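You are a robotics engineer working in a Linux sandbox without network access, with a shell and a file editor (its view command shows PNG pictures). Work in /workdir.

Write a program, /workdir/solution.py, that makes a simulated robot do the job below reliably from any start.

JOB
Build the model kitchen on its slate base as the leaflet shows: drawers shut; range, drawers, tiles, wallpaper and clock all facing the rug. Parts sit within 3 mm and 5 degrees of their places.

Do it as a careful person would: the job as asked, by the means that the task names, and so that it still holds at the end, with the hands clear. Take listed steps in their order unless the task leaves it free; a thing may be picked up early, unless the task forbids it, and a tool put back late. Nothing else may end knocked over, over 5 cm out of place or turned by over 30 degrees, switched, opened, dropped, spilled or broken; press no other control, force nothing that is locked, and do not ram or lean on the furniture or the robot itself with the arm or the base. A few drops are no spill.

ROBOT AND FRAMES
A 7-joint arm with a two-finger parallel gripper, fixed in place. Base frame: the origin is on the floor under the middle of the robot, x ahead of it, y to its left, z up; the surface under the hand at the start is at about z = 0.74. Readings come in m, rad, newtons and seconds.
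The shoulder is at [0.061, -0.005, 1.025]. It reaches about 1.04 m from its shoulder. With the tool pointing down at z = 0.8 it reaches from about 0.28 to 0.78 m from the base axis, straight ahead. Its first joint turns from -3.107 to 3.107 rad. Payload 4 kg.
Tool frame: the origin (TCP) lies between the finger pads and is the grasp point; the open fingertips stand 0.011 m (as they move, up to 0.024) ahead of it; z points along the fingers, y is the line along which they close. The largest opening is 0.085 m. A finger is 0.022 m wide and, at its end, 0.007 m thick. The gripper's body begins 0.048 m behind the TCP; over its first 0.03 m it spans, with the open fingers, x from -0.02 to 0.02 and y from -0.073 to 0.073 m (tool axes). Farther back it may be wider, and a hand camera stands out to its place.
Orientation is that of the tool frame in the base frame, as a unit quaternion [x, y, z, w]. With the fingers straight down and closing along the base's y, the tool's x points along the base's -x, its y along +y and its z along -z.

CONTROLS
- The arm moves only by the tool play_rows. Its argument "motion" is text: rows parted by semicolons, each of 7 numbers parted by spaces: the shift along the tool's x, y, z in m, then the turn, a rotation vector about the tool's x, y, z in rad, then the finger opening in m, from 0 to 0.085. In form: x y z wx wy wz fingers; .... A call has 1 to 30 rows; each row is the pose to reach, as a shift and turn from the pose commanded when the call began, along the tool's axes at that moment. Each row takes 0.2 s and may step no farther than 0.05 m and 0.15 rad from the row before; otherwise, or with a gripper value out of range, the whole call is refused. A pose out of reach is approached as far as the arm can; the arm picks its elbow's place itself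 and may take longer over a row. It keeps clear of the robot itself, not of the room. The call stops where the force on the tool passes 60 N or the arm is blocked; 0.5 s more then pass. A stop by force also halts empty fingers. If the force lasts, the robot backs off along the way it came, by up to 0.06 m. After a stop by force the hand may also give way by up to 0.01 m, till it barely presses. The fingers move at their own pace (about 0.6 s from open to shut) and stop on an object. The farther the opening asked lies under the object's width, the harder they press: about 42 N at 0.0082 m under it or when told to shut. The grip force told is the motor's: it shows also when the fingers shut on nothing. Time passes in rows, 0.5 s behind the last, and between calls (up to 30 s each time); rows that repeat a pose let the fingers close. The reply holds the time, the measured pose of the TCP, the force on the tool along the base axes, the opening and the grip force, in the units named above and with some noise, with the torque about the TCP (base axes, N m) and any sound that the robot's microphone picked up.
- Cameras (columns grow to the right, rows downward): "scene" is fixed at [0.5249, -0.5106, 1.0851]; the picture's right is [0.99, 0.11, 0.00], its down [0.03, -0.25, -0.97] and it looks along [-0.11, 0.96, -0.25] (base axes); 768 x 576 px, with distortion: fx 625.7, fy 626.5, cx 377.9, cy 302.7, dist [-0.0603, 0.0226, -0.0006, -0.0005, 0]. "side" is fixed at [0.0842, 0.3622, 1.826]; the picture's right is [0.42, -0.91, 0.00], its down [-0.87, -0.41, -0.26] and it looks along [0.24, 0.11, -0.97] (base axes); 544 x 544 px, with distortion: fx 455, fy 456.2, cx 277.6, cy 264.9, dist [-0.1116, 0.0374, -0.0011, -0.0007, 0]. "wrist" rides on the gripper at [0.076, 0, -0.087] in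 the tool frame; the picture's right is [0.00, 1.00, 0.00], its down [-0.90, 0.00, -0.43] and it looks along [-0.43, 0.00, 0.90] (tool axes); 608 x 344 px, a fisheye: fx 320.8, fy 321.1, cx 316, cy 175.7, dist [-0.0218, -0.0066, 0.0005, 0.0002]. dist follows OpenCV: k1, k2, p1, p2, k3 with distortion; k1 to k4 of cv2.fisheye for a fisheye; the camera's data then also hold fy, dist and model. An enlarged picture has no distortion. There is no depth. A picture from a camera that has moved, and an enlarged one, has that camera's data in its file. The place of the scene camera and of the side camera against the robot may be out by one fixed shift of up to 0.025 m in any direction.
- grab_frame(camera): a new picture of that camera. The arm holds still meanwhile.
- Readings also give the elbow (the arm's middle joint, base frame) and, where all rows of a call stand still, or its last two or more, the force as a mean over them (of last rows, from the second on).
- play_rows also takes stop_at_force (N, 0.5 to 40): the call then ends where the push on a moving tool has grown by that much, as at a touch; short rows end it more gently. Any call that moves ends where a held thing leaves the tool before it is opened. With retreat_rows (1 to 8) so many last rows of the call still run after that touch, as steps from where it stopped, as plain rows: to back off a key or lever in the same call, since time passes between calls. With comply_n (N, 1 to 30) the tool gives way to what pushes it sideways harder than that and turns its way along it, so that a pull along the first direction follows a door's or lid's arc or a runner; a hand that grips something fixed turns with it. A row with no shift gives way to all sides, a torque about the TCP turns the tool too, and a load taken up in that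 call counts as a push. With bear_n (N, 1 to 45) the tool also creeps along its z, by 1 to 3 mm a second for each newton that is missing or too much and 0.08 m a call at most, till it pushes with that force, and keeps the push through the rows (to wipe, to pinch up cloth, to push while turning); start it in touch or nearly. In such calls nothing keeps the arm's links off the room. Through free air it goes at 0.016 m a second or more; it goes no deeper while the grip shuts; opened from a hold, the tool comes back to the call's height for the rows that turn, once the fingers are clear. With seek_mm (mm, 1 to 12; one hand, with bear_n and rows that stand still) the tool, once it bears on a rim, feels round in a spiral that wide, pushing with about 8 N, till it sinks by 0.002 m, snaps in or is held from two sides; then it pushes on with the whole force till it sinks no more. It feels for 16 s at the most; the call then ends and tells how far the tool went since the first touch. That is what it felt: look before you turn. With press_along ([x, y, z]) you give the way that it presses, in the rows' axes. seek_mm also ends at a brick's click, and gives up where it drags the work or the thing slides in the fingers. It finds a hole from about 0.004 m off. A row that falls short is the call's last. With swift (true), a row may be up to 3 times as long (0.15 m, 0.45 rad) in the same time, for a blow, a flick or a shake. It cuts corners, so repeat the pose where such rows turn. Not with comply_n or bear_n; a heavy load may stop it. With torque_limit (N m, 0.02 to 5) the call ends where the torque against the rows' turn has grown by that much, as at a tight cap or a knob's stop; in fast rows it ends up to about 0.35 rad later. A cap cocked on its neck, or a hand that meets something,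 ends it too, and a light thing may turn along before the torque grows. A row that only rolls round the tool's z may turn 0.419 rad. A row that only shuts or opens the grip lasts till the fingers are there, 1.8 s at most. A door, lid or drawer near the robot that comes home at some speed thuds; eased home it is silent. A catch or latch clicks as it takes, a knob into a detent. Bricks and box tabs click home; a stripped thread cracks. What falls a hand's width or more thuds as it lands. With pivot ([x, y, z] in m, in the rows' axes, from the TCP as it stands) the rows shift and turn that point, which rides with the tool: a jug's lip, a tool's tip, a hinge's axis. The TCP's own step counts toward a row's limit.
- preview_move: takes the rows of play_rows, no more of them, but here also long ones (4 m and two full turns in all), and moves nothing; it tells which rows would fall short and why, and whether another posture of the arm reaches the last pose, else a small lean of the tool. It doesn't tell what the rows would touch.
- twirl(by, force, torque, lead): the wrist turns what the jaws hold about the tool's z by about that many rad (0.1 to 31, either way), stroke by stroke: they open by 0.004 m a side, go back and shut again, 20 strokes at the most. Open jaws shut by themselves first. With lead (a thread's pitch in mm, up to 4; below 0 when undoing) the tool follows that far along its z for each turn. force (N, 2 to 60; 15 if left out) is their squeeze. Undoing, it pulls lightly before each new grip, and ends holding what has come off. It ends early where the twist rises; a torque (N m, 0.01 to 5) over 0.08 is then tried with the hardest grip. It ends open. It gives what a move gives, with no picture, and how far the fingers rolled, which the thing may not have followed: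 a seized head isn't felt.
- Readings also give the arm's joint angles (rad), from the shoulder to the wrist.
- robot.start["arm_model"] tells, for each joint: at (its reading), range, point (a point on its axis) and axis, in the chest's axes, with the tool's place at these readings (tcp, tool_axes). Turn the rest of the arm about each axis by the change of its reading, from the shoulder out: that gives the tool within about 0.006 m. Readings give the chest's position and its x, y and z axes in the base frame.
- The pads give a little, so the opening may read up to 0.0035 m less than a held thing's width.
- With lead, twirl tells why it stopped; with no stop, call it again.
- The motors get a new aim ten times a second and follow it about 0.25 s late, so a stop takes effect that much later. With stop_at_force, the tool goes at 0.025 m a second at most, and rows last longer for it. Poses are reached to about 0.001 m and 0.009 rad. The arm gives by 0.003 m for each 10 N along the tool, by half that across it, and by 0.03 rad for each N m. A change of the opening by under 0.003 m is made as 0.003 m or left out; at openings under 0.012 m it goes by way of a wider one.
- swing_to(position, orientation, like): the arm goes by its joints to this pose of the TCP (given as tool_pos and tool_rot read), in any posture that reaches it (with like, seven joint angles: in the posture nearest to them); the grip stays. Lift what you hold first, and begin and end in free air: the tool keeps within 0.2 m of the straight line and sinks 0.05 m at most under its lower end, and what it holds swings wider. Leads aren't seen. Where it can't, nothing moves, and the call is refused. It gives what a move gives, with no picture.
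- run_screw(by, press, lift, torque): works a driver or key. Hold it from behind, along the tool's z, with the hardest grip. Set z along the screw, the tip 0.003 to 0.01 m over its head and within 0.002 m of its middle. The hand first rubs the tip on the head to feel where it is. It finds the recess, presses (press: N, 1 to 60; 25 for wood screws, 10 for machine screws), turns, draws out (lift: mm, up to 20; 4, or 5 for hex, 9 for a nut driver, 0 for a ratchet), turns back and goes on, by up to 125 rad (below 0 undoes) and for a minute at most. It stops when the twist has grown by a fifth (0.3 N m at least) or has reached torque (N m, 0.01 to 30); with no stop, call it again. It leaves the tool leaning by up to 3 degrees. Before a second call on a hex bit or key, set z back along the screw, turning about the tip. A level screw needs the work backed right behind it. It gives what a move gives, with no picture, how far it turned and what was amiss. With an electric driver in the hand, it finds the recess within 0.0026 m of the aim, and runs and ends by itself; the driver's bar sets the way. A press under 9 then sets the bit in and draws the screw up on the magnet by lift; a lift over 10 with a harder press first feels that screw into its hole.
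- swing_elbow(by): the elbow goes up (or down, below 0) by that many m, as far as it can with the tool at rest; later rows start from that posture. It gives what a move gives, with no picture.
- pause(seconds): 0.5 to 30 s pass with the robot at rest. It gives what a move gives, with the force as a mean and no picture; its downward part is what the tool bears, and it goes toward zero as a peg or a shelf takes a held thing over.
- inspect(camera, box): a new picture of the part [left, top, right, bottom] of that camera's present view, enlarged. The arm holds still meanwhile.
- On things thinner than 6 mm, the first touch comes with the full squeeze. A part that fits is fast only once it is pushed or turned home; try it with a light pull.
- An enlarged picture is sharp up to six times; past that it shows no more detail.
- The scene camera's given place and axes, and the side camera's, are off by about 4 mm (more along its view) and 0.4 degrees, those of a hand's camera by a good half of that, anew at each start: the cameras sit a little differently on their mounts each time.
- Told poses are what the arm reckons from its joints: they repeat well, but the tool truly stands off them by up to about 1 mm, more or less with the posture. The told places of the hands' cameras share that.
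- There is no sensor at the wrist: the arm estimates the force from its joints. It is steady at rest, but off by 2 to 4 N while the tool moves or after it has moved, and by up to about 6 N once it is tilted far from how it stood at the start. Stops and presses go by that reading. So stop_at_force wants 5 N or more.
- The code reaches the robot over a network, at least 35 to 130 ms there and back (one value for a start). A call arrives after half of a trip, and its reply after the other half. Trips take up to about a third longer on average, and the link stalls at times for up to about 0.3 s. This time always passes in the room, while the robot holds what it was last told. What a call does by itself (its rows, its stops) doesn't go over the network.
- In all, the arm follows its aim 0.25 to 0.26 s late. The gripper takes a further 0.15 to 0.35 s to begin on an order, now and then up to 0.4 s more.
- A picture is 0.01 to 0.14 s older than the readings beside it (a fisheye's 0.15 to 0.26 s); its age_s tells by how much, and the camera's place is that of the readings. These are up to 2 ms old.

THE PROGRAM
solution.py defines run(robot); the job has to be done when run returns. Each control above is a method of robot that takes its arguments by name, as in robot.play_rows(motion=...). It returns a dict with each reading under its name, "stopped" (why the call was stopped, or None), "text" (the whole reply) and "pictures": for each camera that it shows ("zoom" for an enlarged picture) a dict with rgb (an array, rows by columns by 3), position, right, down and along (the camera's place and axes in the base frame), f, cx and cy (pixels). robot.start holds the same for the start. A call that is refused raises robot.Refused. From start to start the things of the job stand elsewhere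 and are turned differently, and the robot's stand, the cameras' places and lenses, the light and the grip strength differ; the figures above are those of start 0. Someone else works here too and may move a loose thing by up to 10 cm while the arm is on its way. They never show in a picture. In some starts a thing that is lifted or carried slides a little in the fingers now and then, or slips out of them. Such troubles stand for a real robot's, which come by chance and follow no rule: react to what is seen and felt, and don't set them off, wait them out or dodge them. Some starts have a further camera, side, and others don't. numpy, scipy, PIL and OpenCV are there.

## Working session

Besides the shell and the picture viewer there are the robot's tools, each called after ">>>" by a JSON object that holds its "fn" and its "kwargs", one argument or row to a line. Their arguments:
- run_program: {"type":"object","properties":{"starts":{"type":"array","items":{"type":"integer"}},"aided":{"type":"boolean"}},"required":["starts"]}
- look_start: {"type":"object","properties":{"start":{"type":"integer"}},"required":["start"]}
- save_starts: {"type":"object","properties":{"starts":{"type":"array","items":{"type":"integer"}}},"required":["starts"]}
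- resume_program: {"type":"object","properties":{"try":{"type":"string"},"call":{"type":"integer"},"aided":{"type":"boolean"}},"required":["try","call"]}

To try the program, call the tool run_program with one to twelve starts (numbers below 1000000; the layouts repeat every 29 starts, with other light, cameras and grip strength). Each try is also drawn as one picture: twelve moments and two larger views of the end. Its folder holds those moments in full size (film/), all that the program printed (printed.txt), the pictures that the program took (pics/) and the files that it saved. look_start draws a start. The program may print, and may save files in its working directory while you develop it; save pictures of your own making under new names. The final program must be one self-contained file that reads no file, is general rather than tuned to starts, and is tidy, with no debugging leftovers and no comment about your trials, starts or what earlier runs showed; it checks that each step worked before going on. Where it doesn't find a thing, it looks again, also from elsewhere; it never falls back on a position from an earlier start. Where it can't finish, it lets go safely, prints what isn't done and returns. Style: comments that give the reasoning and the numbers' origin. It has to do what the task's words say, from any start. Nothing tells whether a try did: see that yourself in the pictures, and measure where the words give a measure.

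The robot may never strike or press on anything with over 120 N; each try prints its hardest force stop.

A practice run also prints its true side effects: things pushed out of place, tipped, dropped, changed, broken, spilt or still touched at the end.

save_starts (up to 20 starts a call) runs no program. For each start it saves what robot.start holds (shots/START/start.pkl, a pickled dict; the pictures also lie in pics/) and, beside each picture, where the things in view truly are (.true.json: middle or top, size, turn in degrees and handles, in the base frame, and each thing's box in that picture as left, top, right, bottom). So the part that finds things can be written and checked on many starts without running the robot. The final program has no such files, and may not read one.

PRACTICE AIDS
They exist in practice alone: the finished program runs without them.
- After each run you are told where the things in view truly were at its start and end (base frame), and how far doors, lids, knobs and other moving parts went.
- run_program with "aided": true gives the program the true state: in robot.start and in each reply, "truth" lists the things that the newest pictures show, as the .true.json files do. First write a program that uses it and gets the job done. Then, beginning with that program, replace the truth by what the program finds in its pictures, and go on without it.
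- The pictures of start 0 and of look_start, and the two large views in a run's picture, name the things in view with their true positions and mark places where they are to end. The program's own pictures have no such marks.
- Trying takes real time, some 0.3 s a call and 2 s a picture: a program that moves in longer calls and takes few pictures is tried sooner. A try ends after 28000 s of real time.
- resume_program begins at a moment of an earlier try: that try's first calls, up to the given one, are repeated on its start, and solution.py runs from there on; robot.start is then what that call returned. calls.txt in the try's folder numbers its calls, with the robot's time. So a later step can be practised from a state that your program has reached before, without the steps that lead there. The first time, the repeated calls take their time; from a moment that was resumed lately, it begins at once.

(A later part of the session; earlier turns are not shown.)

```bash
cd /workdir; cat src/h_grasp.py src/i_hand.py
```

```text
# ---------------------------------------------------------------- choosing a grasp

TIP_CLEARANCE = 1.8 * MM  # over what a part stands on; the tool truly stands up to 1 mm off its told pose
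SKEWS = np.arange(-32, 33, 4) * DEG  # for things that the hand reaches only when it leans across the pads
PAD_WIDTH, PAD_LENGTH, PAD_THICKNESS = 22 * MM, 37.5 * MM, 7 * MM


class Grasp(NamedTuple):
    cost: float
    G: np.ndarray  # the tool's pose in the part's frame
    axis: np.ndarray  # the part's axis that the pads close along
    width: float
    openings: tuple  # to come with, the roomiest first
    skew: float  # of the pads against the faces; the part turns by that once it is free to


def grasps(kind, ups, skews=(0,), pinches=None):
    """Ways to take a part that keep the fingertips off what it stands on; `ups` are the part's axes that point up."""
    found = []
    for number, (axis, block) in enumerate(pinches or PINCHES[kind]):
        lo, hi = block.min(0) * MM, block.max(0) * MM
        middle, width = (lo + hi) / 2, (hi - lo) @ axis
        faces, flanks = (np.array(list(itertools.product(*(np.linspace(a, b, 2 if k else n) for a, b, k in zip(low, hi, axis))))) - middle
                         for low, n in ((lo, 5), (lo * [1, 1, 0], 25)))  # the flanks go on down to the part's foot
        for pitch, skew in itertools.product(np.arange(-180, 180, 5) * DEG, skews):
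            z = turn(axis * pitch) @ -(EY if axis[2] else EZ)
            R = np.c_[np.cross(axis, z), axis, z] @ turn(EX * skew)
            lean = max(np.arccos(np.clip(-R[:, 2] @ up, -1, 1)) for up in ups)
            if lean > 61 * DEG:
                continue
            x, _, z = (faces @ R).T
            _, y, along = (flanks @ R).T
            y = y[along < z.max() + 4 * MM]
            # A skewed hand dips one fingertip the deeper the wider it opens, so it opens only just enough.
            openings = tuple(min(w, WIDE_OPEN) for w in (np.ptp(y) + np.array([0.012, 0.006]) if skew else width + np.array([0.02, 0.009])))
            aside = np.arange(-12, 13) * MM
            depth = np.full(len(aside), z.max() + 3 * MM)
            for up in ups:
                ux, uy, uz = up @ R
                room = middle @ up - (kind.shape.corners @ up).min() - TIP_CLEARANCE - PAD_WIDTH / 2 * abs(ux)
                depth = np.minimum(depth, (room + aside * ux - (openings[-1] / 2 + PAD_THICKNESS) * abs(uy)) / -uz)
            inside = np.minimum(PAD_WIDTH / 2 - np.abs(x - aside[:, None]), depth[:, None] - z)
            inside = np.clip(np.minimum(inside, PAD_LENGTH + z - depth[:, None]) / (3 * MM), 0, 1)
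            cover = np.minimum(*(inside[:, faces @ axis * side > 0].mean(1) for side in (1, -1)))
            k = np.argmax(cover - 2 * np.abs(aside))
            if cover[k] > 0.15:
                G = pose(middle + R @ [aside[k], (y.min() + y.max()) / 2, depth[k] - fingertip(width)], R)
                cost = 0.6 * lean + 0.5 * (1 - cover[k]) + 0.12 * min(number, 3) + 2 * abs(skew)
                found += [Grasp(cost, G @ spin(EZ * flip), axis, width, openings, -skew if flip else skew) for flip in (0, np.pi)]
    return sorted(found, key=lambda grasp: grasp.cost)


def alike(kind, T):
    """The poses in which the thing looks just as it does in this one."""
    return [T @ spin(EZ * a) for a in np.linspace(0, 2 * np.pi, (kind.turns or 24) if abs(T[2, 2]) > 0.9 else 1, endpoint=False)]


def strain(T):
    """How near the arm is to its limits there; infinite beyond them."""
    q = joints(T)
    if q is None:
        return np.inf
    return 0.05 * abs(q[6]) + 0.5 * max(abs(q[6]) - 2.6, 0) + 0.5 * max(0.7 - q[3], 0) + max(0.5 - q[5], 0) + max(0.2 - q[1], 0)


class Plan(NamedTuple):
    cost: float
    grasp: Grasp
    source: np.ndarray  # the part's pose, turned to suit the grasp if it looks the same that way
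    target: np.ndarray
    opening: float  # at the source
    release: float  # opening at the target


def easiest(world, thing, poses, grasp, openings, way):
    """Among these poses of the thing, the one where the grasp is easiest to make; `way` lists shifts that the hand comes by."""
    best = np.inf, None, None
    strains = [max(strain(moved(T @ grasp.G, shift)) for shift in (way[0], way[-1])) for T in poses]
    for k in np.argsort(strains):
        for number, opening in enumerate(openings):
            if strains[k] + 0.1 * number >= best[0]:
                break
            hands = [(hand(opening), moved(poses[k] @ grasp.G, shift)) for shift in way]
            if lowest(hands) < TABLE + MM or min(gap(*body, thing.shape, poses[k], MM) for body in hands) < MM:
                continue
            hands.append((hand(grasp.width), hands[0][1]))
            room = world.clearance(hands, 10 * MM, [thing])
            cost = strains[k] + 0.1 * number + 0.6 * (1 - room / (10 * MM))
            if room > 1.2 * MM and cost < best[0]:
                best = cost, poses[k], opening
    return best


STRAIGHT_UP = np.outer([0, 0.012, 0.025, 0.04, 0.06, 0.085], EZ)


def feasible(world, thing, T, options):
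    """The best few of the grasps that can be made on the thing at that pose."""
    good = (grasp for grasp in options if easiest(world, thing, alike(thing.kind, T), grasp, grasp.openings, STRAIGHT_UP)[1] is not None)
    return list(itertools.islice(good, 12))


def plan_move(world, thing, source, target, options, way=STRAIGHT_UP):
    """The best of the grasps that suits both ends, or None."""
    best = None
    for grasp in options:
        if best and grasp.cost >= best.cost:
            break
        first = easiest(world, thing, alike(thing.kind, source), grasp, grasp.openings, STRAIGHT_UP)
        if first[1] is None or best and grasp.cost + first[0] >= best.cost:
            continue
        second = easiest(world, thing, alike(thing.kind, target), aligned(grasp), grasp.width + np.array([0.012, 0.006]), way)
        if second[1] is not None and not (best and grasp.cost + first[0] + second[0] >= best.cost):
            best = Plan(grasp.cost + first[0] + second[0], grasp, first[1], second[1], first[2], second[2])
    return best


def aligned(grasp):
    """The grasp as it is once the part has turned flat against the pads."""
    tip = pose(EZ * (fingertip(grasp.width) - 8 * MM))
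    return grasp._replace(G=grasp.G @ tip @ spin(EX * -grasp.skew) @ inv(tip), skew=0.0)


# ---------------------------------------------------------------- taking and setting down

SQUEEZE = 9 * MM  # under a part's width; gives the hardest grip
TOUCH = 8.0  # N; the estimate of the force wanders by 4 N while the arm moves
SEEN = 0.5  # share of its edges that must show of a thing; chance gives up to 0.45
LIFT = EZ * 0.01
GRAZE = 1.5 * MM  # the hand's shape is drawn about that much too large
NUDGING_PRESS = 2 * MM  # by which the arm is sprung: about 3.5 N
CLOSE_FIT = (2.5, 2, 1.5, 1, 0.8, 0.8)


class Lost(Trouble):
    """A thing is not where it was thought to be."""

    def __init__(self, thing, how, fallen=False):
        super().__init__(f"the {thing.kind.name} {how}")
        self.thing, self.fallen = thing, fallen


def traced(shape, T, view, others):
    """A copy of the shape with just those edges that this picture shows, exactly where it shows them.

    Fitted to a later picture, it tells how the thing has moved free of the model's own errors.
    """
    i, _, normal, offset, weight, _ = view.match(shape, T, 0.8 * MM, others)
    trace = copy.copy(shape)
    trace.p, trace.sharp, trace.planes = shape.p.copy(), np.zeros(len(shape.p), bool), []
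    trace.p[i] += (normal * offset[:, None]) @ T[:3, :3]
    trace.sharp[i] = weight > 0.3
    return trace


def pad_slack(hold, shift, twist):
    """Slack (see refine) of a held thing, which can only slide and turn between the pads."""
    axis = np.abs(hold[1, :3])
    return np.r_[shift * np.sqrt(np.maximum(1 - axis ** 2, 0)) + 0.2 * MM * axis, twist * axis + 0.002]


class Handler(Scout):
    """Takes things, carries them and sets them down, checking each step with the wrist camera."""

    def __init__(self, robot):
        super().__init__(robot)
        self.trace = None  # the held thing's edges as they were last seen
        self.reserved = []  # shapes, with their poses, that nothing may be put aside into
        self.way_back = []  # the poses by which the hand came in among the things

    def picture(self, X, half):
        view = self.arm.picture(X, half)
        if self.held:
            view.blockers.append((self.held.shape, view.tool @ self.hold))
        return view

    def view_of(self, thing, margin=0.012):
        return self.picture(thing.centre, min(thing.shape.radius + margin, 0.12))

    def fit(self, thing, views, T=None, reaches=CLOSE_FIT):
        """Measures a thing whose height is known. A panel stands in a slot, where it can lean."""
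        if not views:
            raise Trouble(f"no view of the {thing.kind.name}")
        T = thing.T if T is None else T
        slack, poses = level_slack(T, 3 * MM, 0.06 * (thing.kind.turns != ROUND or abs(T[2, 2]) < 0.9)), [T]
        if thing.kind in IN_RACK:
            slack, poses = (2 * MM, 0.5 * MM, 0, 0.01, 0, 0.005), [T @ spin(EX * (lean * DEG - T[2, 1])) for lean in range(-2, 3)]
        fit = max((refine(thing.shape, U, views, reaches, slack, self.world.bodies(thing)) for U in poses), key=lambda fit: fit.share)
        log(f"  fit#{len(SAVED) - 1} {thing.kind.name} {fit.share:.2f} {fit.length / MM:.0f}", (fit.T[:3, 3] - T[:3, 3]) / MM, f"{yaw_of(fit.T @ inv(T)) / DEG:.1f}", f"lean {fit.T[2, 1] / DEG:.2f}" if thing.kind in IN_RACK else "")  # DEV
        SAVED[-1].setdefault("fits", []).append((thing.kind.name, fit.T))  # DEV
        return fit

    def marked(self, thing, T, views):
        """The share of the thing's front and back marks that show as they should at that pose."""
        share = refine(thing.kind.marks, T, views, (0.8,), level_slack(T, 0.2 * MM, 0), self.world.bodies(thing)).share
        log(f"  marks {share:.2f}") if thing.kind.turns == 1 else None  # DEV
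        return share

    def study(self, thing):
        """Measures a loose thing and its neighbours from two sides, which also tells its front from its back."""
        shape, front = thing.shape, -thing.T[:3, 1] if thing.kind.turns == 1 else np.cross(EZ, unit(thing.centre - SHOULDER))
        self.arm.tag = "study"  # DEV
        views = self.looks((around(thing.centre, shape.radius / 2), 0.17 + shape.radius, EZ + side * front, shape.radius + 0.04, [thing])
                           for side in (0.6, -0.6))
        poses = [thing.T] + [about(thing.centre, EZ * np.pi) @ thing.T] * (thing.kind.turns == 1)
        fits = [self.fit(thing, views, T, (4, 3) + CLOSE_FIT) for T in poses]
        fit = max(fits, key=lambda fit: self.marked(thing, fit.T, views) + fit.share)
        if fit.share < SEEN:
            raise Lost(thing, "has been moved")
        thing.T = fit.T
        for other in self.world.things:
            if other is not thing and other.kind in STOCK and other.place is None and np.linalg.norm(other.centre - thing.centre) < 0.11:
                fit = self.fit(other, views)
                if fit.share > 0.65 and fit.length > 5 * other.shape.radius:
                    other.T = fit.T

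    def enter(self, T, **options):
        """A straight move in among the things, noted so that it can be undone."""
        self.way_back.append(self.arm.aim)
        self.move([T], **options)

    def back_out(self):
        while self.way_back:
            self.move([self.way_back.pop()], stride=0.02)

    def reach_for(self, thing, plan):
        """Brings the open fingers round the thing, looking at it again from each step on the way."""
        G, thing.T, views = plan.grasp.G, plan.source, []
        self.arm.tag = "take"  # DEV
        self.arm.grip = plan.opening
        self.go(moved(thing.T @ G, STRAIGHT_UP[-1]))
        above = apply(thing.T, thing.shape.corners)[:, 2].max() + 8 * MM - lowest([(hand(plan.opening), thing.T @ G)])
        for height in (min(above, 0.055), 0, None):
            views.append(self.view_of(thing))
            last = self.fit(thing, views[-1:])
            if last.share < SEEN or apart(last.T, thing.T)[0] > 3 * MM:
                raise Lost(thing, "has been moved")
            thing.T = self.fit(thing, views).T
            if height is not None:
                self.enter(moved(thing.T @ G, EZ * height), **({} if height else {"stop_at_force": TOUCH}))

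    def take(self, thing, plan):
        grasp = plan.grasp
        self.reach_for(thing, plan)
        self.arm.set_grip(grasp.width - SQUEEZE)
        log("  gripped", round(self.arm.opening / MM, 1), grasp.width / MM, self.arm.reply["grasp_force"], self.arm.force)  # DEV
        if not -3.5 * MM < self.arm.opening - grasp.width < 3.5 * MM + 0.04 * abs(grasp.skew):
            raise Lost(thing, "is not in the fingers", True)
        hold = inv(aligned(grasp).G)
        if not grasp.skew:  # it still stands on the table, which fixes its height and tilt
            view = self.view_of(thing)
            fit = self.fit(thing, [view])
            if fit.share < SEEN:
                raise Lost(thing, "has tipped in the fingers", True)
            hold = inv(view.tool) @ fit.T
        self.world.things.remove(thing)
        self.held, self.hold, self.width, self.way_back, self.trace = thing, hold, grasp.width, [], None
        on_pegs = lowest([thing.body]) > TABLE + 5 * MM
        self.move([moved(self.arm.aim, LIFT * (1 + abs(grasp.skew) + on_pegs))])
        if grasp.skew:
            view = self.held_view()
            self.hold = self.seek_hold(thing.shape, view, hold, (-8, -4, 0, 4), 0.04).T
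        self.trace = traced(thing.shape, view.tool @ self.hold, view, self.world.bodies())

    def held_view(self):
        shape = self.held.shape
        view = self.arm.picture(apply(self.arm.tool @ self.hold, shape.middle), min(shape.radius + 0.012, 0.12))
        if not self.holding():
            raise Trouble(f"the {self.held.kind.name} has slipped out of the fingers")
        return view

    def seek_hold(self, shape, view, hold, slides, rocking=0.0):
        """The best fit in the tool frame, after sliding by about one of `slides` (mm) and turning either way."""
        twists = spaced(15 * DEG, min(5 * DEG, 4 * MM / shape.radius))
        tries = [moved(spin(EY * twist) @ hold, EZ * slide * MM) for slide in slides for twist in twists[np.argsort(np.abs(twists))]]
        slack, others = pad_slack(hold, 2 * MM, 0.04) + rocking * np.r_[0.02 * np.abs(hold[1, :3]), np.abs(hold[0, :3])], self.world.bodies()
        fit = max((refine(shape, view.tool @ T, [view], (2, 1.5, 1, 0.6, 0.4, 0.4), slack, others) for T in tries), key=lambda fit: fit.share)
        SAVED[-1].setdefault("fits", []).append((self.held.kind.name, fit.T))  # DEV
        return fit._replace(T=inv(view.tool) @ fit.T)

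    def check_hold(self):
        """Notices whether the held thing has slid in the fingers, and by how much."""
        view = self.held_view()
        still = refine(self.trace, view.tool @ self.hold, [view], (0.4,), pad_slack(self.hold, 0.1 * MM, 0.001), self.world.bodies())
        log(f"  held#{len(SAVED) - 1} {still.share:.2f}")  # DEV
        if still.share < 0.6:
            slid = self.seek_hold(self.trace, view, self.hold, np.arange(-5, 13, 2.5))
            if slid.share > max(still.share + 0.15, 0.6):
                D = slid.T @ inv(self.hold)  # DEV
                log(f"SLID {slid.share:.2f}", D[:3, 3] / MM, turn_of(D) / DEG)  # DEV
                self.hold = slid.T
            elif still.share < 0.45:
                self.trace, self.hold = None, moved(self.hold, EZ * 0.01)  # it may hang lower than it did
                raise Trouble(f"the {self.held.kind.name} does not show in the fingers")

    def steer(self, T, **options):
        """Moves the held thing to that pose, counting from where it is measured to be."""
        now = self.arm.tool @ self.hold
        small = apart(now, T)[1] < 0.008  # the arm would leave out such a turn
        aim = moved(self.arm.aim, T[:3, 3] - now[:3, 3]) if small else T @ inv(self.hold)
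        self.mind_hand(aim)
        self.enter(aim, **options)

    def mind_hand(self, T):
        """A part that has slid in the fingers can call for a pose of the hand that was not planned for."""
        body = [(hand(self.arm.opening), T)]
        if min(lowest(body) - TABLE, self.world.clearance(body, 0)) < -GRAZE:
            raise Trouble(f"the {self.held.kind.name} sits too badly in the fingers")

    def square_up(self, T):
        """Steers to that pose with the last half degree put right too, by turning farther off and back."""
        for _ in range(2):
            w = turn_of(inv(T) @ self.arm.tool @ self.hold) * [1, 0, 1]
            if np.linalg.norm(w) > 0.004:
                self.steer(T @ spin(unit(w) * 0.025))
            self.steer(T)

    def error(self, T):
        """How far the held thing is from that pose."""
        return (self.arm.tool @ self.hold)[:3, 3] - T[:3, 3]

    def feel_in(self, T, depth, offsets):
        """Lowers the held thing to T, `depth` under the rim of its socket; if it stands on that, it hops to the next offset.

        The arm is soft, so it presses with 15 N at most.
        """
        up = self.arm.aim
        down = moved(up, -self.error(T) - EZ * 0.5 * MM)
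        self.mind_hand(moved(down, EZ * depth / 3))
        self.way_back.append(up)
        for k, offset in enumerate(offsets):
            hop = [moved(up, offsets[k - 1]), moved(up, offset)] if k else []
            self.move(hop + [moved(down, offset)], stride=0.004, pressing=True)
            self.arm.pause()
            log("  feel", offset / MM, self.error(T) @ T[:3, :3] / MM, self.arm.force)  # DEV
            if self.error(T)[2] < depth / 2:
                return
        raise Trouble(f"the {self.held.kind.name} does not go into its place")

    def release(self, opening):
        thing, self.held = self.held, None
        thing.T = self.arm.tool @ self.hold
        self.world.things.append(thing)
        self.arm.set_grip(opening)

    def rise(self, thing):
        """Lifts the open hand off the thing; returns views of it from on the way."""
        views, self.way_back = [], []
        for height in (0.035, 0.05):
            self.move([moved(self.arm.aim, EZ * height)])
            views.append(self.view_of(thing))
        return views

    def withdraw(self, thing, T):
        """Takes the hand away, and measures how the thing has come to rest."""
        fit = self.fit(thing, self.rise(thing), T, (4, 3) + CLOSE_FIT)
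        if fit.share < SEEN:
            raise Lost(thing, "did not stay where it was put", True)
        thing.T = fit.T

    def set_down(self, T, opening):
        thing = self.held
        self.arm.tag = "stage"  # DEV
        self.go(moved(T @ inv(self.hold), EZ * 0.025))
        for height in (0.012, 0.005):
            self.check_hold()
            self.steer(moved(T, EZ * height))
        self.steer(T, pressing=True, stride=0.005)
        self.arm.pause()
        log("  lowered", self.error(T) / MM, self.arm.force)  # DEV
        self.release(opening)
        self.withdraw(thing, T)

    def let_down(self, T):
        """Lowers the hand from that pose until it, or what it holds, touches the table, and lets go."""
        thing, opening = self.held, min(self.arm.opening + 0.012, WIDE_OPEN)
        log("let down", thing.kind.name)  # DEV
        self.go(T)
        down = lowest([(hand(opening), T), (hand(self.arm.opening), T)]) - TABLE - TIP_CLEARANCE
        self.arm.follow([moved(T, EZ * -down)], 0.002, stop_at_force=TOUCH)
        self.release(opening)
        self.way_back = []
        self.move([moved(self.arm.aim, EZ * 0.06)])
        raise Lost(thing, "has been let down as it hung", True)

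    def free_spots(self, thing, rest):
        """Places on the table with room for the thing, the roomiest and handiest first; its front faces the robot."""
        found = []
        for x, y in itertools.product(np.arange(-0.4, 0.4, 0.02), np.arange(-0.16, 0.2, 0.02)):
            X = apply(self.base.T, (x, y, -BASE_HEIGHT))
            T = flat(*X, polar(pose(X))[0] - np.pi / 2) @ rest
            if self.world.inland(apply(T, thing.shape.corners)).min() > 0:
                room = self.world.clearance([(thing.shape, T)], 0.04, [thing])
                if room > 8 * MM and all(gap(thing.shape, T, *body, 0.02) >= 0.02 for body in self.reserved):
                    room += 0.4 * gap(thing.shape, T, *self.base.body, 0.08)  # the hand works round the base
                    found.append((abs(polar(T)[1] - 0.52) + 0.2 * np.linalg.norm(X - thing.centre) - 10 * room, T))
        spots = []
        for _, T in sorted(found, key=lambda entry: entry[0]):
            if len(spots) < 5 and all(apart(T, other)[0] > 0.05 for other in spots):
                spots.append(T)
        return spots

    def nudge(self, thing):
        """Drags a thing that leaves the fingers no room into the open, by pressing their shut tips on its top."""
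        def room(shift, rise, limit):
            return self.world.clearance([(thing.shape, moved(thing.T, shift + EZ * rise))], limit, [thing])

        shifts = [turn(EZ * a) @ EX * 0.035 for a in self.world.random.uniform(0, 1) + np.arange(12) * np.pi / 6]
        blocked = min(room(0, 3 * MM, 3 * MM), 0) - 1.5 * MM
        shifts = [shift for shift in shifts if all(room(s * shift, 3 * MM, 3 * MM) > blocked for s in (0.2, 0.4, 0.7, 1))]
        shifts.sort(key=lambda shift: -room(shift / 2, 0.015, 0.015) - room(shift, 0.015, 0.015) - min(self.world.inland(thing.centre + shift), 0.05))
        top = np.r_[thing.centre[:2], apply(thing.T, thing.shape.corners)[:, 2].max() + 6 * MM]
        for shift, k in itertools.product(shifts[:4], np.argsort(np.hypot(GAZES[:, 3], GAZES[:, 4]))[:700]):
            R = turn(EZ * polar(thing.T)[0]) @ GAZE_AXES[k]
            T = pose(top - R[:, 2] * fingertip(0), R)
            if joints(T) is None or self.world.clearance([(hand(0), T)], 3 * MM, [thing]) < 2 * MM:
                continue
            while (space := gap(hand(0), T, *thing.body, 0.01)) > 0.2 * MM and lowest([(hand(0), T)]) > TABLE:
                T = moved(T, EZ * -space)
            T = moved(T, EZ * -NUDGING_PRESS)
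            way = [moved(T, d) for d in (EZ * 0.05, EZ * 0.015, 0, shift / 2, shift, shift + EZ * 0.05)]
            hands = [(hand(0), U) for U in way]
            if all(joints(U) is not None for U in way) and lowest(hands) > TABLE + MM and self.world.clearance(hands, 2 * MM, [thing]) > 1.2 * MM:
                log("nudge", thing.kind.name, shift / MM, R[:, 2])  # DEV
                self.arm.grip = 0.0
                self.go(way[0])
                self.move(way[1:2])
                self.move(way[2:5], stride=0.004, pressing=True)
                self.move(way[5:])
                thing.T = moved(thing.T, shift)
                raise Lost(thing, "has been nudged", True)
        raise Trouble(f"no way to take the {thing.kind.name}")

    def put_aside(self):
        """Sets the held thing down on the table: the right way up if that can be done, else as it hangs in the fingers."""
        thing, grasp = self.held, Grasp(0, inv(self.hold), None, self.arm.opening, (), 0)
        thing.T, yaws = self.arm.tool @ self.hold, np.array([0, 1, -1, 2, -2, 3, -3, 4]) * np.pi / 4
        rest = max(thing.kind.rests, key=lambda rest: rest[2, :3] @ thing.T[2, :3] + 0.5 * rest[2, 2])
        spots = self.free_spots(thing, rest)
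        for spot in spots if self.trace else ():
            poses = [about(spot[:3, 3], EZ * yaw) @ spot for yaw in yaws]
            poses = [T for T in poses if self.world.clearance([(thing.shape, T)], 0.01) > 5 * MM]
            _, T, opening = easiest(self.world, thing, poses, grasp, grasp.width + np.array([0.012, 0.006]), STRAIGHT_UP)
            if T is not None:
                return self.set_down(T, opening)
        for yaw, spot in itertools.product(yaws, spots):
            T = about(spot[:3, 3], EZ * yaw) @ moved(self.arm.tool, spot[:3, 3] - thing.centre)
            T = moved(T, EZ * (TABLE - lowest(self.load_at(T))))
            bodies = [body for rise in (0, 0.03, 0.06) for body in self.load_at(moved(T, EZ * rise))]
            if strain(T) + strain(moved(T, EZ * 0.06)) < np.inf and self.world.clearance(bodies, 0.012) > 0.01:
                return self.let_down(moved(T, EZ * 0.02))
        raise Trouble(f"no room to set the {thing.kind.name} down")
```

```bash
cd /workdir; cat src/j_build.py src/l_job.py src/m_run.py
```

```text
# ---------------------------------------------------------------- the leaflet's steps

class Place(NamedTuple):
    kind: Kind
    T: np.ndarray  # in the base's frame
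    on: object  # the number of the place that it rests on; None for the base
    sink: float  # how far pegs or a slot take it in


def leaflet_places():
    places = []

    def add(kind, on, x, y, z, sink):
        places.append(Place(kind, (np.eye(4) if on is None else places[on].T) @ flat(x * MM, y * MM, z * MM), on, sink * MM))
        return len(places) - 1

    carcasses = [add(CARCASS, None, x, PEG_ROW + 2.3, 0, 7) for x in (-97, 97)]
    for carcass, shelf in itertools.product(carcasses, (9.1, 28.6, 48.1)):
        add(DRAWER, carcass, 0, -4, shelf, 43)
    for carcass in carcasses:
        add(WORKTOP, carcass, 0, -2.3, 68.6, 4.4)
    stove = add(RANGE, None, 0, PEG_ROW, 0, 7)
    for kind, x in ((SCONES, -42), (LID, 6.2), (LID, 45.2)):
        add(kind, stove, x, 0.2, 71.5, 5.3)
    tiles = add(TILES, None, 0, TILE_SLOT, -16, 16)
    mantel = add(MANTEL, tiles, 0, 0, 122, 8)
    for kind, x, sink in ((PLANT, -64.9, 5.4), (VASE, -19.7, 5.4), (CLOCK, 60.2, 4.9)):
        add(kind, mantel, x, 0, 17.3, sink)
    add(WALL, None, 0, WALL_SLOT, -16, 16)
    return places


PLACES = leaflet_places()
NEAR_ENOUGH = 2.4 * MM, 4 * DEG  # the job allows 3 mm and 5 degrees; the rest is for the error of measuring
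PEG_PLAY = 0.3 * MM  # the holes are 0.5 mm wider than the pegs on each side
DRAWER_PLAY = 1.3 * MM  # between a drawer's sides and the shelf above
PEG_TRIES = np.vstack([np.zeros((1, 3)), lathe([(1.4 * MM, 0)], sides=6)[[0, 3, 1, 4, 2, 5]]])  # a peg's point finds a hole 1.3 mm off
PUSHING_TILT, PUSHING_GAP = 30 * DEG, 0.02  # the fingertips lead, and push at two points


class Fitter(Handler):
    """Puts parts on their pegs and drawers into their carcasses."""

    def part_at(self, number):
        return self.base if number is None else next((thing for thing in self.world.things if thing.place == number), None)

    def target(self, place):
        """Where the part is to go: with what it rests on, but using the pegs' play so that errors do not add up."""
        ideal = self.base.T @ place.T
        if place.on is None:
            return ideal
        actual = self.part_at(place.on).T @ inv(PLACES[place.on].T) @ place.T
        return moved(actual, np.clip((ideal - actual)[:3, 3] / 2, -PEG_PLAY, PEG_PLAY) * [1, 1, 0] * (place.kind is not DRAWER))

    def shift(self, thing, T):
        """Notes a new pose of a thing, and of all that is built on it."""
        for number, place in enumerate(PLACES):
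            if self.part_at(number) and self.part_at(place.on) is thing:
                self.shift(self.part_at(number), T @ inv(thing.T) @ self.part_at(number).T)
        thing.T = T

    def built(self):
        return [self.part_at(number) for number in range(len(PLACES)) if self.part_at(number)]

    def fit_model(self, views):
        built = self.built()
        riders = [(thing.shape, inv(self.base.T) @ thing.T) for thing in built if thing.kind not in (DRAWER, CARCASS)]
        others = self.world.bodies(self.base, *(thing for thing in built if thing.kind not in (DRAWER, CARCASS)))
        fit = refine(BASE.shape, self.base.T, views, CLOSE_FIT, level_slack(self.base.T, 2 * MM, 0.01), others, riders)
        log(f"  model#{len(SAVED) - 1} {fit.share:.2f} {fit.length / MM:.0f}", (fit.T[:3, 3] - self.base.T[:3, 3]) / MM, f"{yaw_of(fit.T @ inv(self.base.T)) / DEG:.1f}")  # DEV
        return fit

    def loose(self, *kinds):
        return [thing for thing in self.world.things if thing.kind in kinds and thing.place is None]

    def on_base(self, thing):
        return cv2.intersectConvexConvex(*(footprint(apply(T, shape.corners)) for shape, T in (thing.body, self.base.body)))[0] > 0

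    def plan_for(self, thing, source, place, world=None):
        target, ups, world = self.target(place), [source[2, :3], EZ], world or self.world
        if place.kind is not DRAWER:
            return plan_move(world, thing, source, target, grasps(thing.kind, ups))
        # The camera has to be over the drawer's back, or else the drawer hides the carcass from it.
        out, options = -target[:3, 1], [grasp for grasp in grasps(DRAWER, ups, pinches=PINCHES[DRAWER][:1]) if grasp.G[1, 0] > 0]
        for depth in (0.029, 0.023):  # the hand lets go of it half way in
            way = np.vstack([np.outer(np.linspace(0, depth + 0.012, 4), out), STRAIGHT_UP[1:] + out * (depth + 0.012)])
            plan = plan_move(world, thing, source, moved(target, out * (place.sink - depth)), options, way)
            if plan:
                return plan
        return None

    def plan_stage(self, thing, place):
        """A move to a free spot that leaves the thing as nearly upright as can be, and handy for the next move."""
        kind, up = thing.kind, thing.T[2, :3]

        def handy(T):
            if T[2, 2] > 0.9:
                return place is None or self.plan_for(thing, T, place)
            rests = [rest for rest in kind.rests if rest[2, 2] > T[2, 2] + 0.5]
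            return any(feasible(self.world, thing, T, grasps(kind, [T[2, :3], rest[2, :3]])) for rest in rests)

        for skews in ((0,), SKEWS):
            for rest in [rest for rest in kind.rests if rest[2, 2] > up[2] - 0.3]:
                options = feasible(self.world, thing, thing.T, grasps(kind, [up, rest[2, :3]], skews))
                spots = self.free_spots(thing, rest) if options else []
                for yaw, spot in itertools.product(np.array([0, 1, -1, 2, -2, 3, -3, 4]) * np.pi / 4, spots):
                    T = pose(spot[:3, 3], turn(EZ * yaw) @ spot[:3, :3])
                    plan = plan_move(self.world, thing, thing.T, T, options)
                    if plan and handy(plan.target):
                        return plan
        return None

    def stage(self, thing, place=None):
        """Moves a loose part to a better spot; tells whether there was a way to."""
        plan = self.plan_stage(thing, place)
        if plan:
            log("stage", thing.kind.name, round(plan.cost, 2), plan.grasp.G[:3, 2], round(plan.grasp.skew / DEG), plan.source[2, :3], plan.target[2, :3])  # DEV
            self.take(thing, plan)
            self.set_down(plan.target, plan.release)
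        return bool(plan)

    def approach(self, place, seat, shifts):
        """Brings the held part to these shifts from its seat, measuring from each where its support is."""
        support, views = self.part_at(place.on), []
        self.go(moved(self.target(place) @ seat @ inv(self.hold), shifts[0]))
        for k, shift in enumerate(shifts):
            if k:
                self.steer(moved(self.target(place) @ seat, shift))
            self.check_hold()
            X = support.centre if support.shape.radius < 0.06 else self.target(place)[:3, 3]
            views.append(self.picture(X, min(support.shape.radius + 0.012, 0.1)))
            # The range's dark top hardly shows against the slate, so there the model is measured as a whole.
            anchor, fit = (self.base, self.fit_model(views)) if support.kind is RANGE else (support, self.fit(support, views))
            if fit.share < SEEN:
                raise Lost(anchor, "is not in its place", True)
            self.shift(anchor, fit.T)

    def seat(self, place, plan):
        thing, seat = self.held, inv(self.target(place)) @ plan.target
        self.arm.tag = "seat"  # DEV
        heights = list(place.sink + np.array([0.025, 0.01, 0.004]))
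        if place.kind is RANGE:  # it goes down between the worktops with 2 mm to spare, so it is lined up above them
            heights[:1] = CARCASS.shape.hi[2] + np.array([0.025, 0.012, -0.02])
        self.approach(place, seat, np.outer(heights, EZ))
        target = self.target(place) @ seat
        self.feel_in(target, place.sink, PEG_TRIES)
        self.release(plan.release)
        self.withdraw(thing, target)
        thing.T = thing.T @ inv(seat)
        if apart(thing.T, self.target(place))[0] > NEAR_ENOUGH[0]:
            raise Lost(thing, "stands beside its place", True)

    def slide_in(self, place, plan):
        drawer, carcass, out = self.held, self.part_at(place.on), -self.target(place)[:3, 1]
        depth = place.sink - apart(self.target(place), plan.target)[0]
        mouth = flat(0, -place.sink, DRAWER_PLAY / 2)
        self.arm.tag = "drawer"  # DEV
        self.approach(place, mouth, [out * 0.012 + EZ * 0.04, out * 0.012 + EZ * 0.015, out * 0.005])
        # A carcass tips too easily for the arm to feel it, so the camera watches it after each short step.
        for inside in (0.003, 0.009, depth):
            T = self.target(place) @ mouth @ flat(0, inside, 0)
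            self.steer(T, stride=0.004, stop_at_force=TOUCH)
            fit = self.fit(carcass, [self.view_of(carcass)])
            log("  inside", round(inside, 3), self.error(T) @ T[:3, :3] / MM, self.arm.force)  # DEV
            if fit.share < SEEN or apart(fit.T, carcass.T)[0] > 1.2 * MM or self.error(T) @ out > 1.5 * MM:
                raise Trouble("the drawer caught on the carcass")
        self.release(plan.release)
        self.way_back = []
        self.move([moved(self.arm.aim, out * 0.025)])
        self.push_shut(drawer, place)

    def push_shut(self, drawer, place):
        carcass, shut = self.part_at(place.on), self.target(place)
        out, z = -shut[:3, 1], turn(EX * PUSHING_TILT) @ -EZ
        R = shut[:3, :3] @ np.c_[np.cross(EX, z), EX, z]
        R = max((R, R @ turn(EZ * np.pi)), key=lambda R: R[:, 1] @ self.arm.aim[:3, 1])
        corner = fingertip(PUSHING_GAP) * R[:, 2] + PAD_WIDTH / 2 * R[:, 0] * np.sign(R[2, 0])
        front = np.array([0, DRAWER.shape.lo[1], DRAWER.shape.middle[2]])
        self.arm.grip = PUSHING_GAP
        self.move([pose(apply(drawer.T, front) + out * 0.012 - corner, R)])
        if self.fit(drawer, [self.view_of(carcass, 0.03)]).share < SEEN:
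            raise Lost(drawer, "has not stayed in the carcass", True)
        # The last 6 mm go by position: the base would slide at 6 N, before a stop could take effect.
        self.enter(pose(apply(shut, front) + out * 0.006 - corner, R), stride=0.005, stop_at_force=TOUCH)
        self.enter(pose(apply(shut, front) - out * 0.3 * MM - corner, R), stride=0.002, pressing=True)
        self.arm.pause()
        log("  pushed", apply(inv(shut), self.arm.tool[:3, 3] + corner) / MM - front / MM, self.arm.force)  # DEV
        drawer.T, views, self.way_back = shut, [], []
        for shift in (out * 0.015, out * 0.015 + EZ * 0.06):
            self.move([moved(self.arm.aim, shift)])
            views.append(self.view_of(carcass))
        self.shift(carcass, self.fit(carcass, views).T)
        drawer.T = self.fit(drawer, views).T


# ---------------------------------------------------------------- the whole job

TRIES = 10  # for one place, counting the moves that put a fallen part right


class Builder(PanelFitter):
    """Builds the kitchen, one place after the other, and puts right what goes wrong on the way."""

    def __init__(self, robot):
        super().__init__(robot)
        self.lost = []  # what has got away and is still to be found
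        self.swung = None  # while the rack is swung forward: by which end, and its heading before

    def next_place(self):
        return next((number for number in range(len(PLACES)) if not self.part_at(number)), None)

    def behind_rack(self, thing):
        x, y, _ = apply(inv(self.world.all(RACK)[0].T), thing.centre)
        return abs(x) < 0.2 and y > 0.05 and bool(self.loose(WALL))

    def pull_rack(self, thing):
        """Swings the rack forward, so that the leaning hand gets to a part behind it."""
        group, options, choice = self.rack_group(), grasps(thing.kind, [thing.T[2, :3]], SKEWS), None
        movable = [other for other in self.loose(*PINCHES) if other is not thing]
        side = 1 if apply(inv(group[0].T), thing.centre + 0.1 * unit(SHOULDER - thing.centre))[0] > 0 else -1
        for angle in np.array([12, 18, 24]) * DEG:
            swept = [(part.shape, self.swing(side, s * angle) @ part.T) for part in group for s in (0, 0.33, 0.67, 1)]
            if self.world.clearance(swept[3::4], 2 * MM, group + movable) < 2 * MM:
                break
            choice, self.reserved = angle, swept
            if feasible(self.world.supposing(group, self.swing(side, 0.7 * angle)), thing, thing.T, options):
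                break
        if choice is None:
            raise Trouble("no room to move the rack")
        for other in movable:
            if min(gap(*body, *other.body, 5 * MM) for body in self.reserved) < 4 * MM:
                self.clear_away(other)
        heading = yaw_of(group[0].T)
        self.swing_rack(side, choice)
        self.swung = side, heading

    def return_rack(self, kind):
        """Swings the rack back once no part of that kind is behind it. If that cannot be done, it is still within its limits."""
        if not self.swung or self.held or kind is not WALL and any(map(self.behind_rack, self.loose(kind))):
            return
        (side, heading), self.swung, self.reserved = self.swung, None, []
        angle = side * wrap(yaw_of(self.world.all(RACK)[0].T) - heading)
        if abs(angle) > 4 * DEG and self.rack_hook(side, angle):
            self.swing_rack(side, angle)

    def clear_away(self, thing):
        self.study(thing)
        if not self.stage(thing):
            self.nudge(thing)

    def blocker(self, thing, X, possible):
        """Another loose part near X that has to go to make something possible, if there is one."""
        near = sorted((other for other in self.loose(*PINCHES) if other is not thing), key=lambda other: np.linalg.norm(other.centre - X))[:4]
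        count = next((k for k in range(len(near) + 1) if possible(self.world.supposing(near[:k]))), 0)
        return near[count - 1] if count else None

    def make_way(self, thing, place):
        """Does one thing towards getting a part to its place, where no single grasp does that."""
        spots, options = self.free_spots(thing, thing.kind.upright)[:1], grasps(thing.kind, [thing.T[2, :3]])
        other = self.blocker(thing, self.target(place)[:3, 3], lambda world: all(self.plan_for(thing, T, place, world) for T in spots))
        if not other and self.stage(thing, place):
            return
        other = other or self.blocker(thing, thing.centre, lambda world: feasible(world, thing, thing.T, options))
        if other:
            self.clear_away(other)
        elif self.behind_rack(thing) and not self.swung:
            self.pull_rack(thing)
        else:
            self.nudge(thing)

    def fetch(self, place):
        """Takes a loose part for that place, with a grasp that suits the place too."""
        loose = self.loose(place.kind)
        plans = [self.plan_for(thing, thing.T, place) for thing in loose]
        costs = [plan.cost if plan else 9 + polar(thing.T)[1] for plan, thing in zip(plans, loose)]
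        # What has fallen onto the base is in the way there.
        thing = loose[np.argmin([cost - 20 * self.on_base(thing) for cost, thing in zip(costs, loose)])]
        for _ in range(6):
            self.study(thing)
            plan = self.plan_for(thing, thing.T, place)
            if plan:
                log("plan", thing.kind.name, round(plan.cost, 2), plan.grasp.G[:3, 3] / MM, plan.grasp.G[:3, 2], plan.opening, plan.release)  # DEV
                self.take(thing, plan)
                return plan
            self.make_way(thing, place)
            self.return_rack(place.kind)
        raise Trouble(f"no way to take the {thing.kind.name}")

    def in_place(self, thing, T):
        return any(np.less(apart(U @ pose(thing.shape.middle), T @ pose(thing.shape.middle)), NEAR_ENOUGH).all()
                   for U in (alike(thing.kind, thing.T) if thing.kind.turns != ROUND else [thing.T @ spin(EZ * yaw_of(inv(thing.T) @ T))]))

    def adopt(self, place):
        """A loose part that has come to rest in that place by itself, or a drawer that only needs shutting."""
        for thing in self.loose(place.kind):
            out = -(inv(self.target(place)) @ thing.T)[1, 3] * (place.kind is DRAWER)
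            if -2 * MM < out < 0.035 and self.in_place(thing, self.target(place) @ flat(0, -out, 0)):
                if out > MM:
                    self.push_shut(thing, place)
                return thing
        return None

    def build(self, number):
        place = PLACES[number]
        log(f"=== {number} {place.kind.name}")  # DEV
        self.return_rack(place.kind)
        thing = self.adopt(place)
        log("adopted") if thing else None  # DEV
        if not thing and place.kind in IN_RACK:
            thing = self.held or self.fetch_panel(place)
            self.slot_in(place)
        elif not thing:
            plan, thing = self.fetch(place), self.held
            {DRAWER: self.slide_in, MANTEL: self.cap}.get(place.kind, self.seat)(place, plan)
        thing.place = number
        D = inv(self.base.T @ place.T) @ thing.T  # DEV
        log(f"BUILT {number} {place.kind.name}", D[:3, 3] / MM, round(yaw_of(D) / DEG, 1))  # DEV

    def straighten(self, thing):
        """A panel can stay leaning in its slot. Shutting the fingers on it, or on the mantel, sets it upright."""
        T = self.base.T @ PLACES[thing.place].T
        if thing.kind is MANTEL:
            options = [(grasp.G, grasp.width) for grasp in grasps(MANTEL, [EZ], pinches=[(EY, box(12, 28, -9.9, 9.9, 5, 17.3))])]
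        else:
            options = [panel_grasp(thing.kind, side, 0.016) for side in (1, -1)]
        for G, width in options:
            if self.fits_hand([T @ G, moved(T @ G, EZ * 0.05)], width + 0.016, thing):
                log("straighten", thing.kind.name)  # DEV
                self.arm.grip = width + 0.016
                self.go(moved(T @ G, EZ * 0.05))
                self.enter(T @ G, stop_at_force=TOUCH)
                self.arm.set_grip(width - 2 * MM)
                self.arm.set_grip(width + 0.016)
                self.back_out()
                return self.shift(self.part_at(PLACES[thing.place].on) if thing.kind is MANTEL else thing,
                                  self.base.T @ PLACES[PLACES[thing.place].on].T if thing.kind is MANTEL else T)
        raise Trouble(f"no way to set the {thing.kind.name} upright")

    def survey(self):
        """Measures the model afresh from several sides. A part that is not in its place counts as loose again."""
        self.arm.tag = "survey"  # DEV
        self.arm.grip, built = WIDE_OPEN, self.built()
        spots = [(x, 0.01, 0.04) for x in (-0.085, 0, 0.085)] + [(x, 0.045, 0.14) for x in (0.06, -0.06)] * (not self.loose(TILES))
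        for again in (False, True):
            views = self.looks((around(apply(self.base.T, spot), 0.04), 0.24, self.base.T[:3, :3] @ (side, -0.7, 1), 0.085, [self.base, *built])
                               for spot in spots for side in (-0.45, 0.45))
            fit = self.fit(self.base, views, reaches=(5, 4, 3) + CLOSE_FIT)
            if fit.share > SEEN:
                break
            if again:
                raise Trouble("the base does not show")
            self.find_group([self.base, *built])
        self.shift(self.base, fit.T)
        for thing in built:
            if thing.kind in (MANTEL, *IN_RACK):  # these can lean, and take along what is on them
                fit = self.fit(thing, views, reaches=(5, 4, 3) + CLOSE_FIT)
                if fit.share > SEEN and fit.length > 0.4:
                    self.shift(thing, fit.T)
        for thing in built[::-1]:
            # What carries a part that is in its place is in its own too, and is mostly hidden.
            if not any(PLACES[other.place].on == thing.place for other in self.built()):
                self.audit(thing, views)

    def audit(self, thing, views):
        """Keeps a part as built unless the pictures clearly show it elsewhere, or nowhere."""
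        place, others, turning = PLACES[thing.place], self.world.bodies(thing), thing.kind.turns != ROUND
        home = refine(thing.shape, thing.T, views, (1.5, 1, 0.8, 0.8), (0.5 * MM,) * 3 + (0.01, 0.01, 0.01 * turning), others)
        fits = [self.fit(thing, views, reaches=(6, 4, 3) + CLOSE_FIT)]
        if thing.kind is CLOCK:
            fits += [self.fit(thing, views, thing.T @ spin(EZ * np.pi))]
        if thing.kind is not DRAWER:  # it may stand on its peg
            fits += [refine(thing.shape, moved(thing.T, EZ * place.sink), views, (3,) + CLOSE_FIT, (2 * MM,) * 3 + (0.08, 0.08, 0.06 * turning), others)]
        best = max(fits, key=lambda fit: fit.share)
        D, F = (inv(self.base.T @ place.T) @ T for T in (home.T, best.T))  # DEV
        log(f"  audit {thing.place} {thing.kind.name[:5]} {home.share:.2f} {home.length / MM:.0f}", D[:3, 3] / MM, turn_of(D) / DEG, f"best {best.share:.2f}", F[:3, 3] / MM, turn_of(F) / DEG)  # DEV
        if home.length < 0.1 or home.share > max(best.share - 0.15, 0.35):
            return
        if best.share < SEEN:
            log("AUDIT gone", thing.kind.name)  # DEV
            thing.place = None
            self.lost.append(Lost(thing, "is not in its place", True))
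        elif not self.in_place(Thing(thing.kind, best.T), self.target(place)):
            log("AUDIT loose", thing.kind.name)  # DEV
            thing.T, thing.place = best.T, None

    def leaning(self):
        """The built parts that stand on or in a slot and lean out of their places."""
        return [thing for thing in self.world.things if thing.kind in (MANTEL, WALL) and thing.place is not None
                and abs(apply(inv(self.base.T @ PLACES[thing.place].T), thing.centre)[1]) > 1.5 * MM]

    def free_hand(self):
        """Gets the hand empty and clear of the things. A panel stays in it, as it cannot be put aside."""
        self.arm.pause()
        if self.held and not self.holding():
            self.held.T = self.arm.tool @ self.hold
            log("DROPPED", self.held.kind.name, "at", apply(inv(self.base.T), self.held.centre) / MM)  # DEV
            self.lost.append(Lost(self.held, "fell", True))
            self.held = None
        if not self.held and self.arm.opening > self.arm.grip + 3 * MM:
            self.arm.set_grip(self.arm.opening + 8 * MM)
        self.back_out()
        if self.held and self.nipped:  # it is back in its slot
            self.release(self.arm.opening + PANEL_ROOM)
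            self.move([self.arm.aim @ pose(EZ * -0.06)])
        self.nipped = False
        if self.held and self.held.kind in IN_RACK:
            return self.move([moved(self.arm.aim, EZ * 0.01)])
        if self.held:
            self.put_aside()
        self.move([moved(self.arm.aim, EZ * max(self.floor + 0.03 - self.arm.aim[2, 3], 0))])
        self.arm.set_grip(WIDE_OPEN)

    def let_go(self):
        """Leaves the hand empty, open and high above the table, whatever has gone before."""
        if self.holding():
            try:
                self.back_out()
                self.put_aside()
            except Trouble:
                if self.held:  # wherever it is, it is lowered until it rests on something
                    self.arm.follow([moved(self.arm.aim, EZ * (TABLE - lowest(self.load_at(self.arm.aim))))], 0.004, stop_at_force=TOUCH)
                    self.release(self.arm.opening + 8 * MM)
        self.held = None
        self.back_out()
        self.move([moved(self.arm.aim, EZ * max(TALLEST + 0.03 - self.arm.aim[2, 3], 0))])
        self.arm.set_grip(WIDE_OPEN)

    def find_panel(self, panel):
        """A panel that has got away may still stand in the base or the rack, and have been moved with that."""
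        place = next(place for place in PLACES if place.kind is panel.kind)
        rack = self.world.all(RACK)[0]
        self.world.things = [thing for thing in self.world.things if thing is not panel] + [panel]
        if apart(panel.T, self.target(place))[0] < 0.03:
            self.survey()
            fit = self.fit_slotted(panel, place, self.slant_views(panel))
        elif apart(panel.T, rack.T @ IN_RACK[panel.kind])[0] < 0.05:
            panel.T = rack.T @ IN_RACK[panel.kind]
            self.find_group(self.rack_group())
            fit = self.fit(panel, self.slant_views(panel), reaches=(8, 6, 5, 4, 3) + CLOSE_FIT)
        else:
            fit = Fit(panel.T, 0, 0)
        if fit.share > SEEN:
            panel.T = fit.T
        else:
            self.world.things.remove(panel)
            self.find_again(panel, True)

    def recover(self):
        self.arm.tag = "recover"  # DEV
        self.free_hand()
        while self.lost and not self.held:
            thing, fallen = self.lost[0].thing, self.lost[0].fallen
            if thing is self.base or thing.place is not None:
                self.survey()
            elif thing.kind in IN_RACK:
                self.find_panel(thing)
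            else:
                self.world.things = [other for other in self.world.things if other is not thing]
                self.find_again(thing, fallen)
            self.lost.pop(0)

    def build_all(self):
        """Goes on until a survey finds every part in its place. There is one before the wall too, which bars the way to the rest."""
        failures, troubled, surveyed = collections.Counter(), False, False
        while True:
            number = self.next_place()
            try:
                if troubled or self.lost:
                    self.recover()
                    if failures[number] in (3, 7) and not self.held:  # the fault may lie with what is built
                        self.survey()
                    troubled = False
                elif number in (None, len(PLACES) - 1) and not surveyed and not self.held:
                    self.survey()
                    surveyed = not self.lost
                elif number in (None, len(PLACES) - 1) and self.leaning() and failures["leaning"] < 4 and not self.held:
                    failures["leaning"] += 1
                    self.straighten(self.leaning()[0])
                    surveyed = False
                elif number is None:
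                    return
                else:
                    failures[number] += 1
                    self.build(number)
                    checkpoint(self, str(number))  # DEV
                    surveyed = False
            except Trouble as trouble:
                log("TROUBLE", trouble)  # DEV
                failures[number] += troubled or number is None
                self.lost += [trouble] * isinstance(trouble, Lost)
                troubled = True
                if failures[number] > TRIES:
                    raise


def run(robot):
    builder = Builder(robot)
    try:
        builder.take_stock()
        builder.build_all()
        print("The kitchen is built, and all its parts were measured in their places.")
    except (Trouble, robot.Refused) as trouble:
        undone = [place.kind.name for number, place in enumerate(PLACES) if not builder.part_at(number)]
        print(f"Not finished: {trouble}. Not built in: {', '.join(undone) or 'nothing, but the last check failed'}.")
    try:
        builder.let_go()
    except (Trouble, robot.Refused) as trouble:
        print(f"The hand could not be taken clear: {trouble}.")
```

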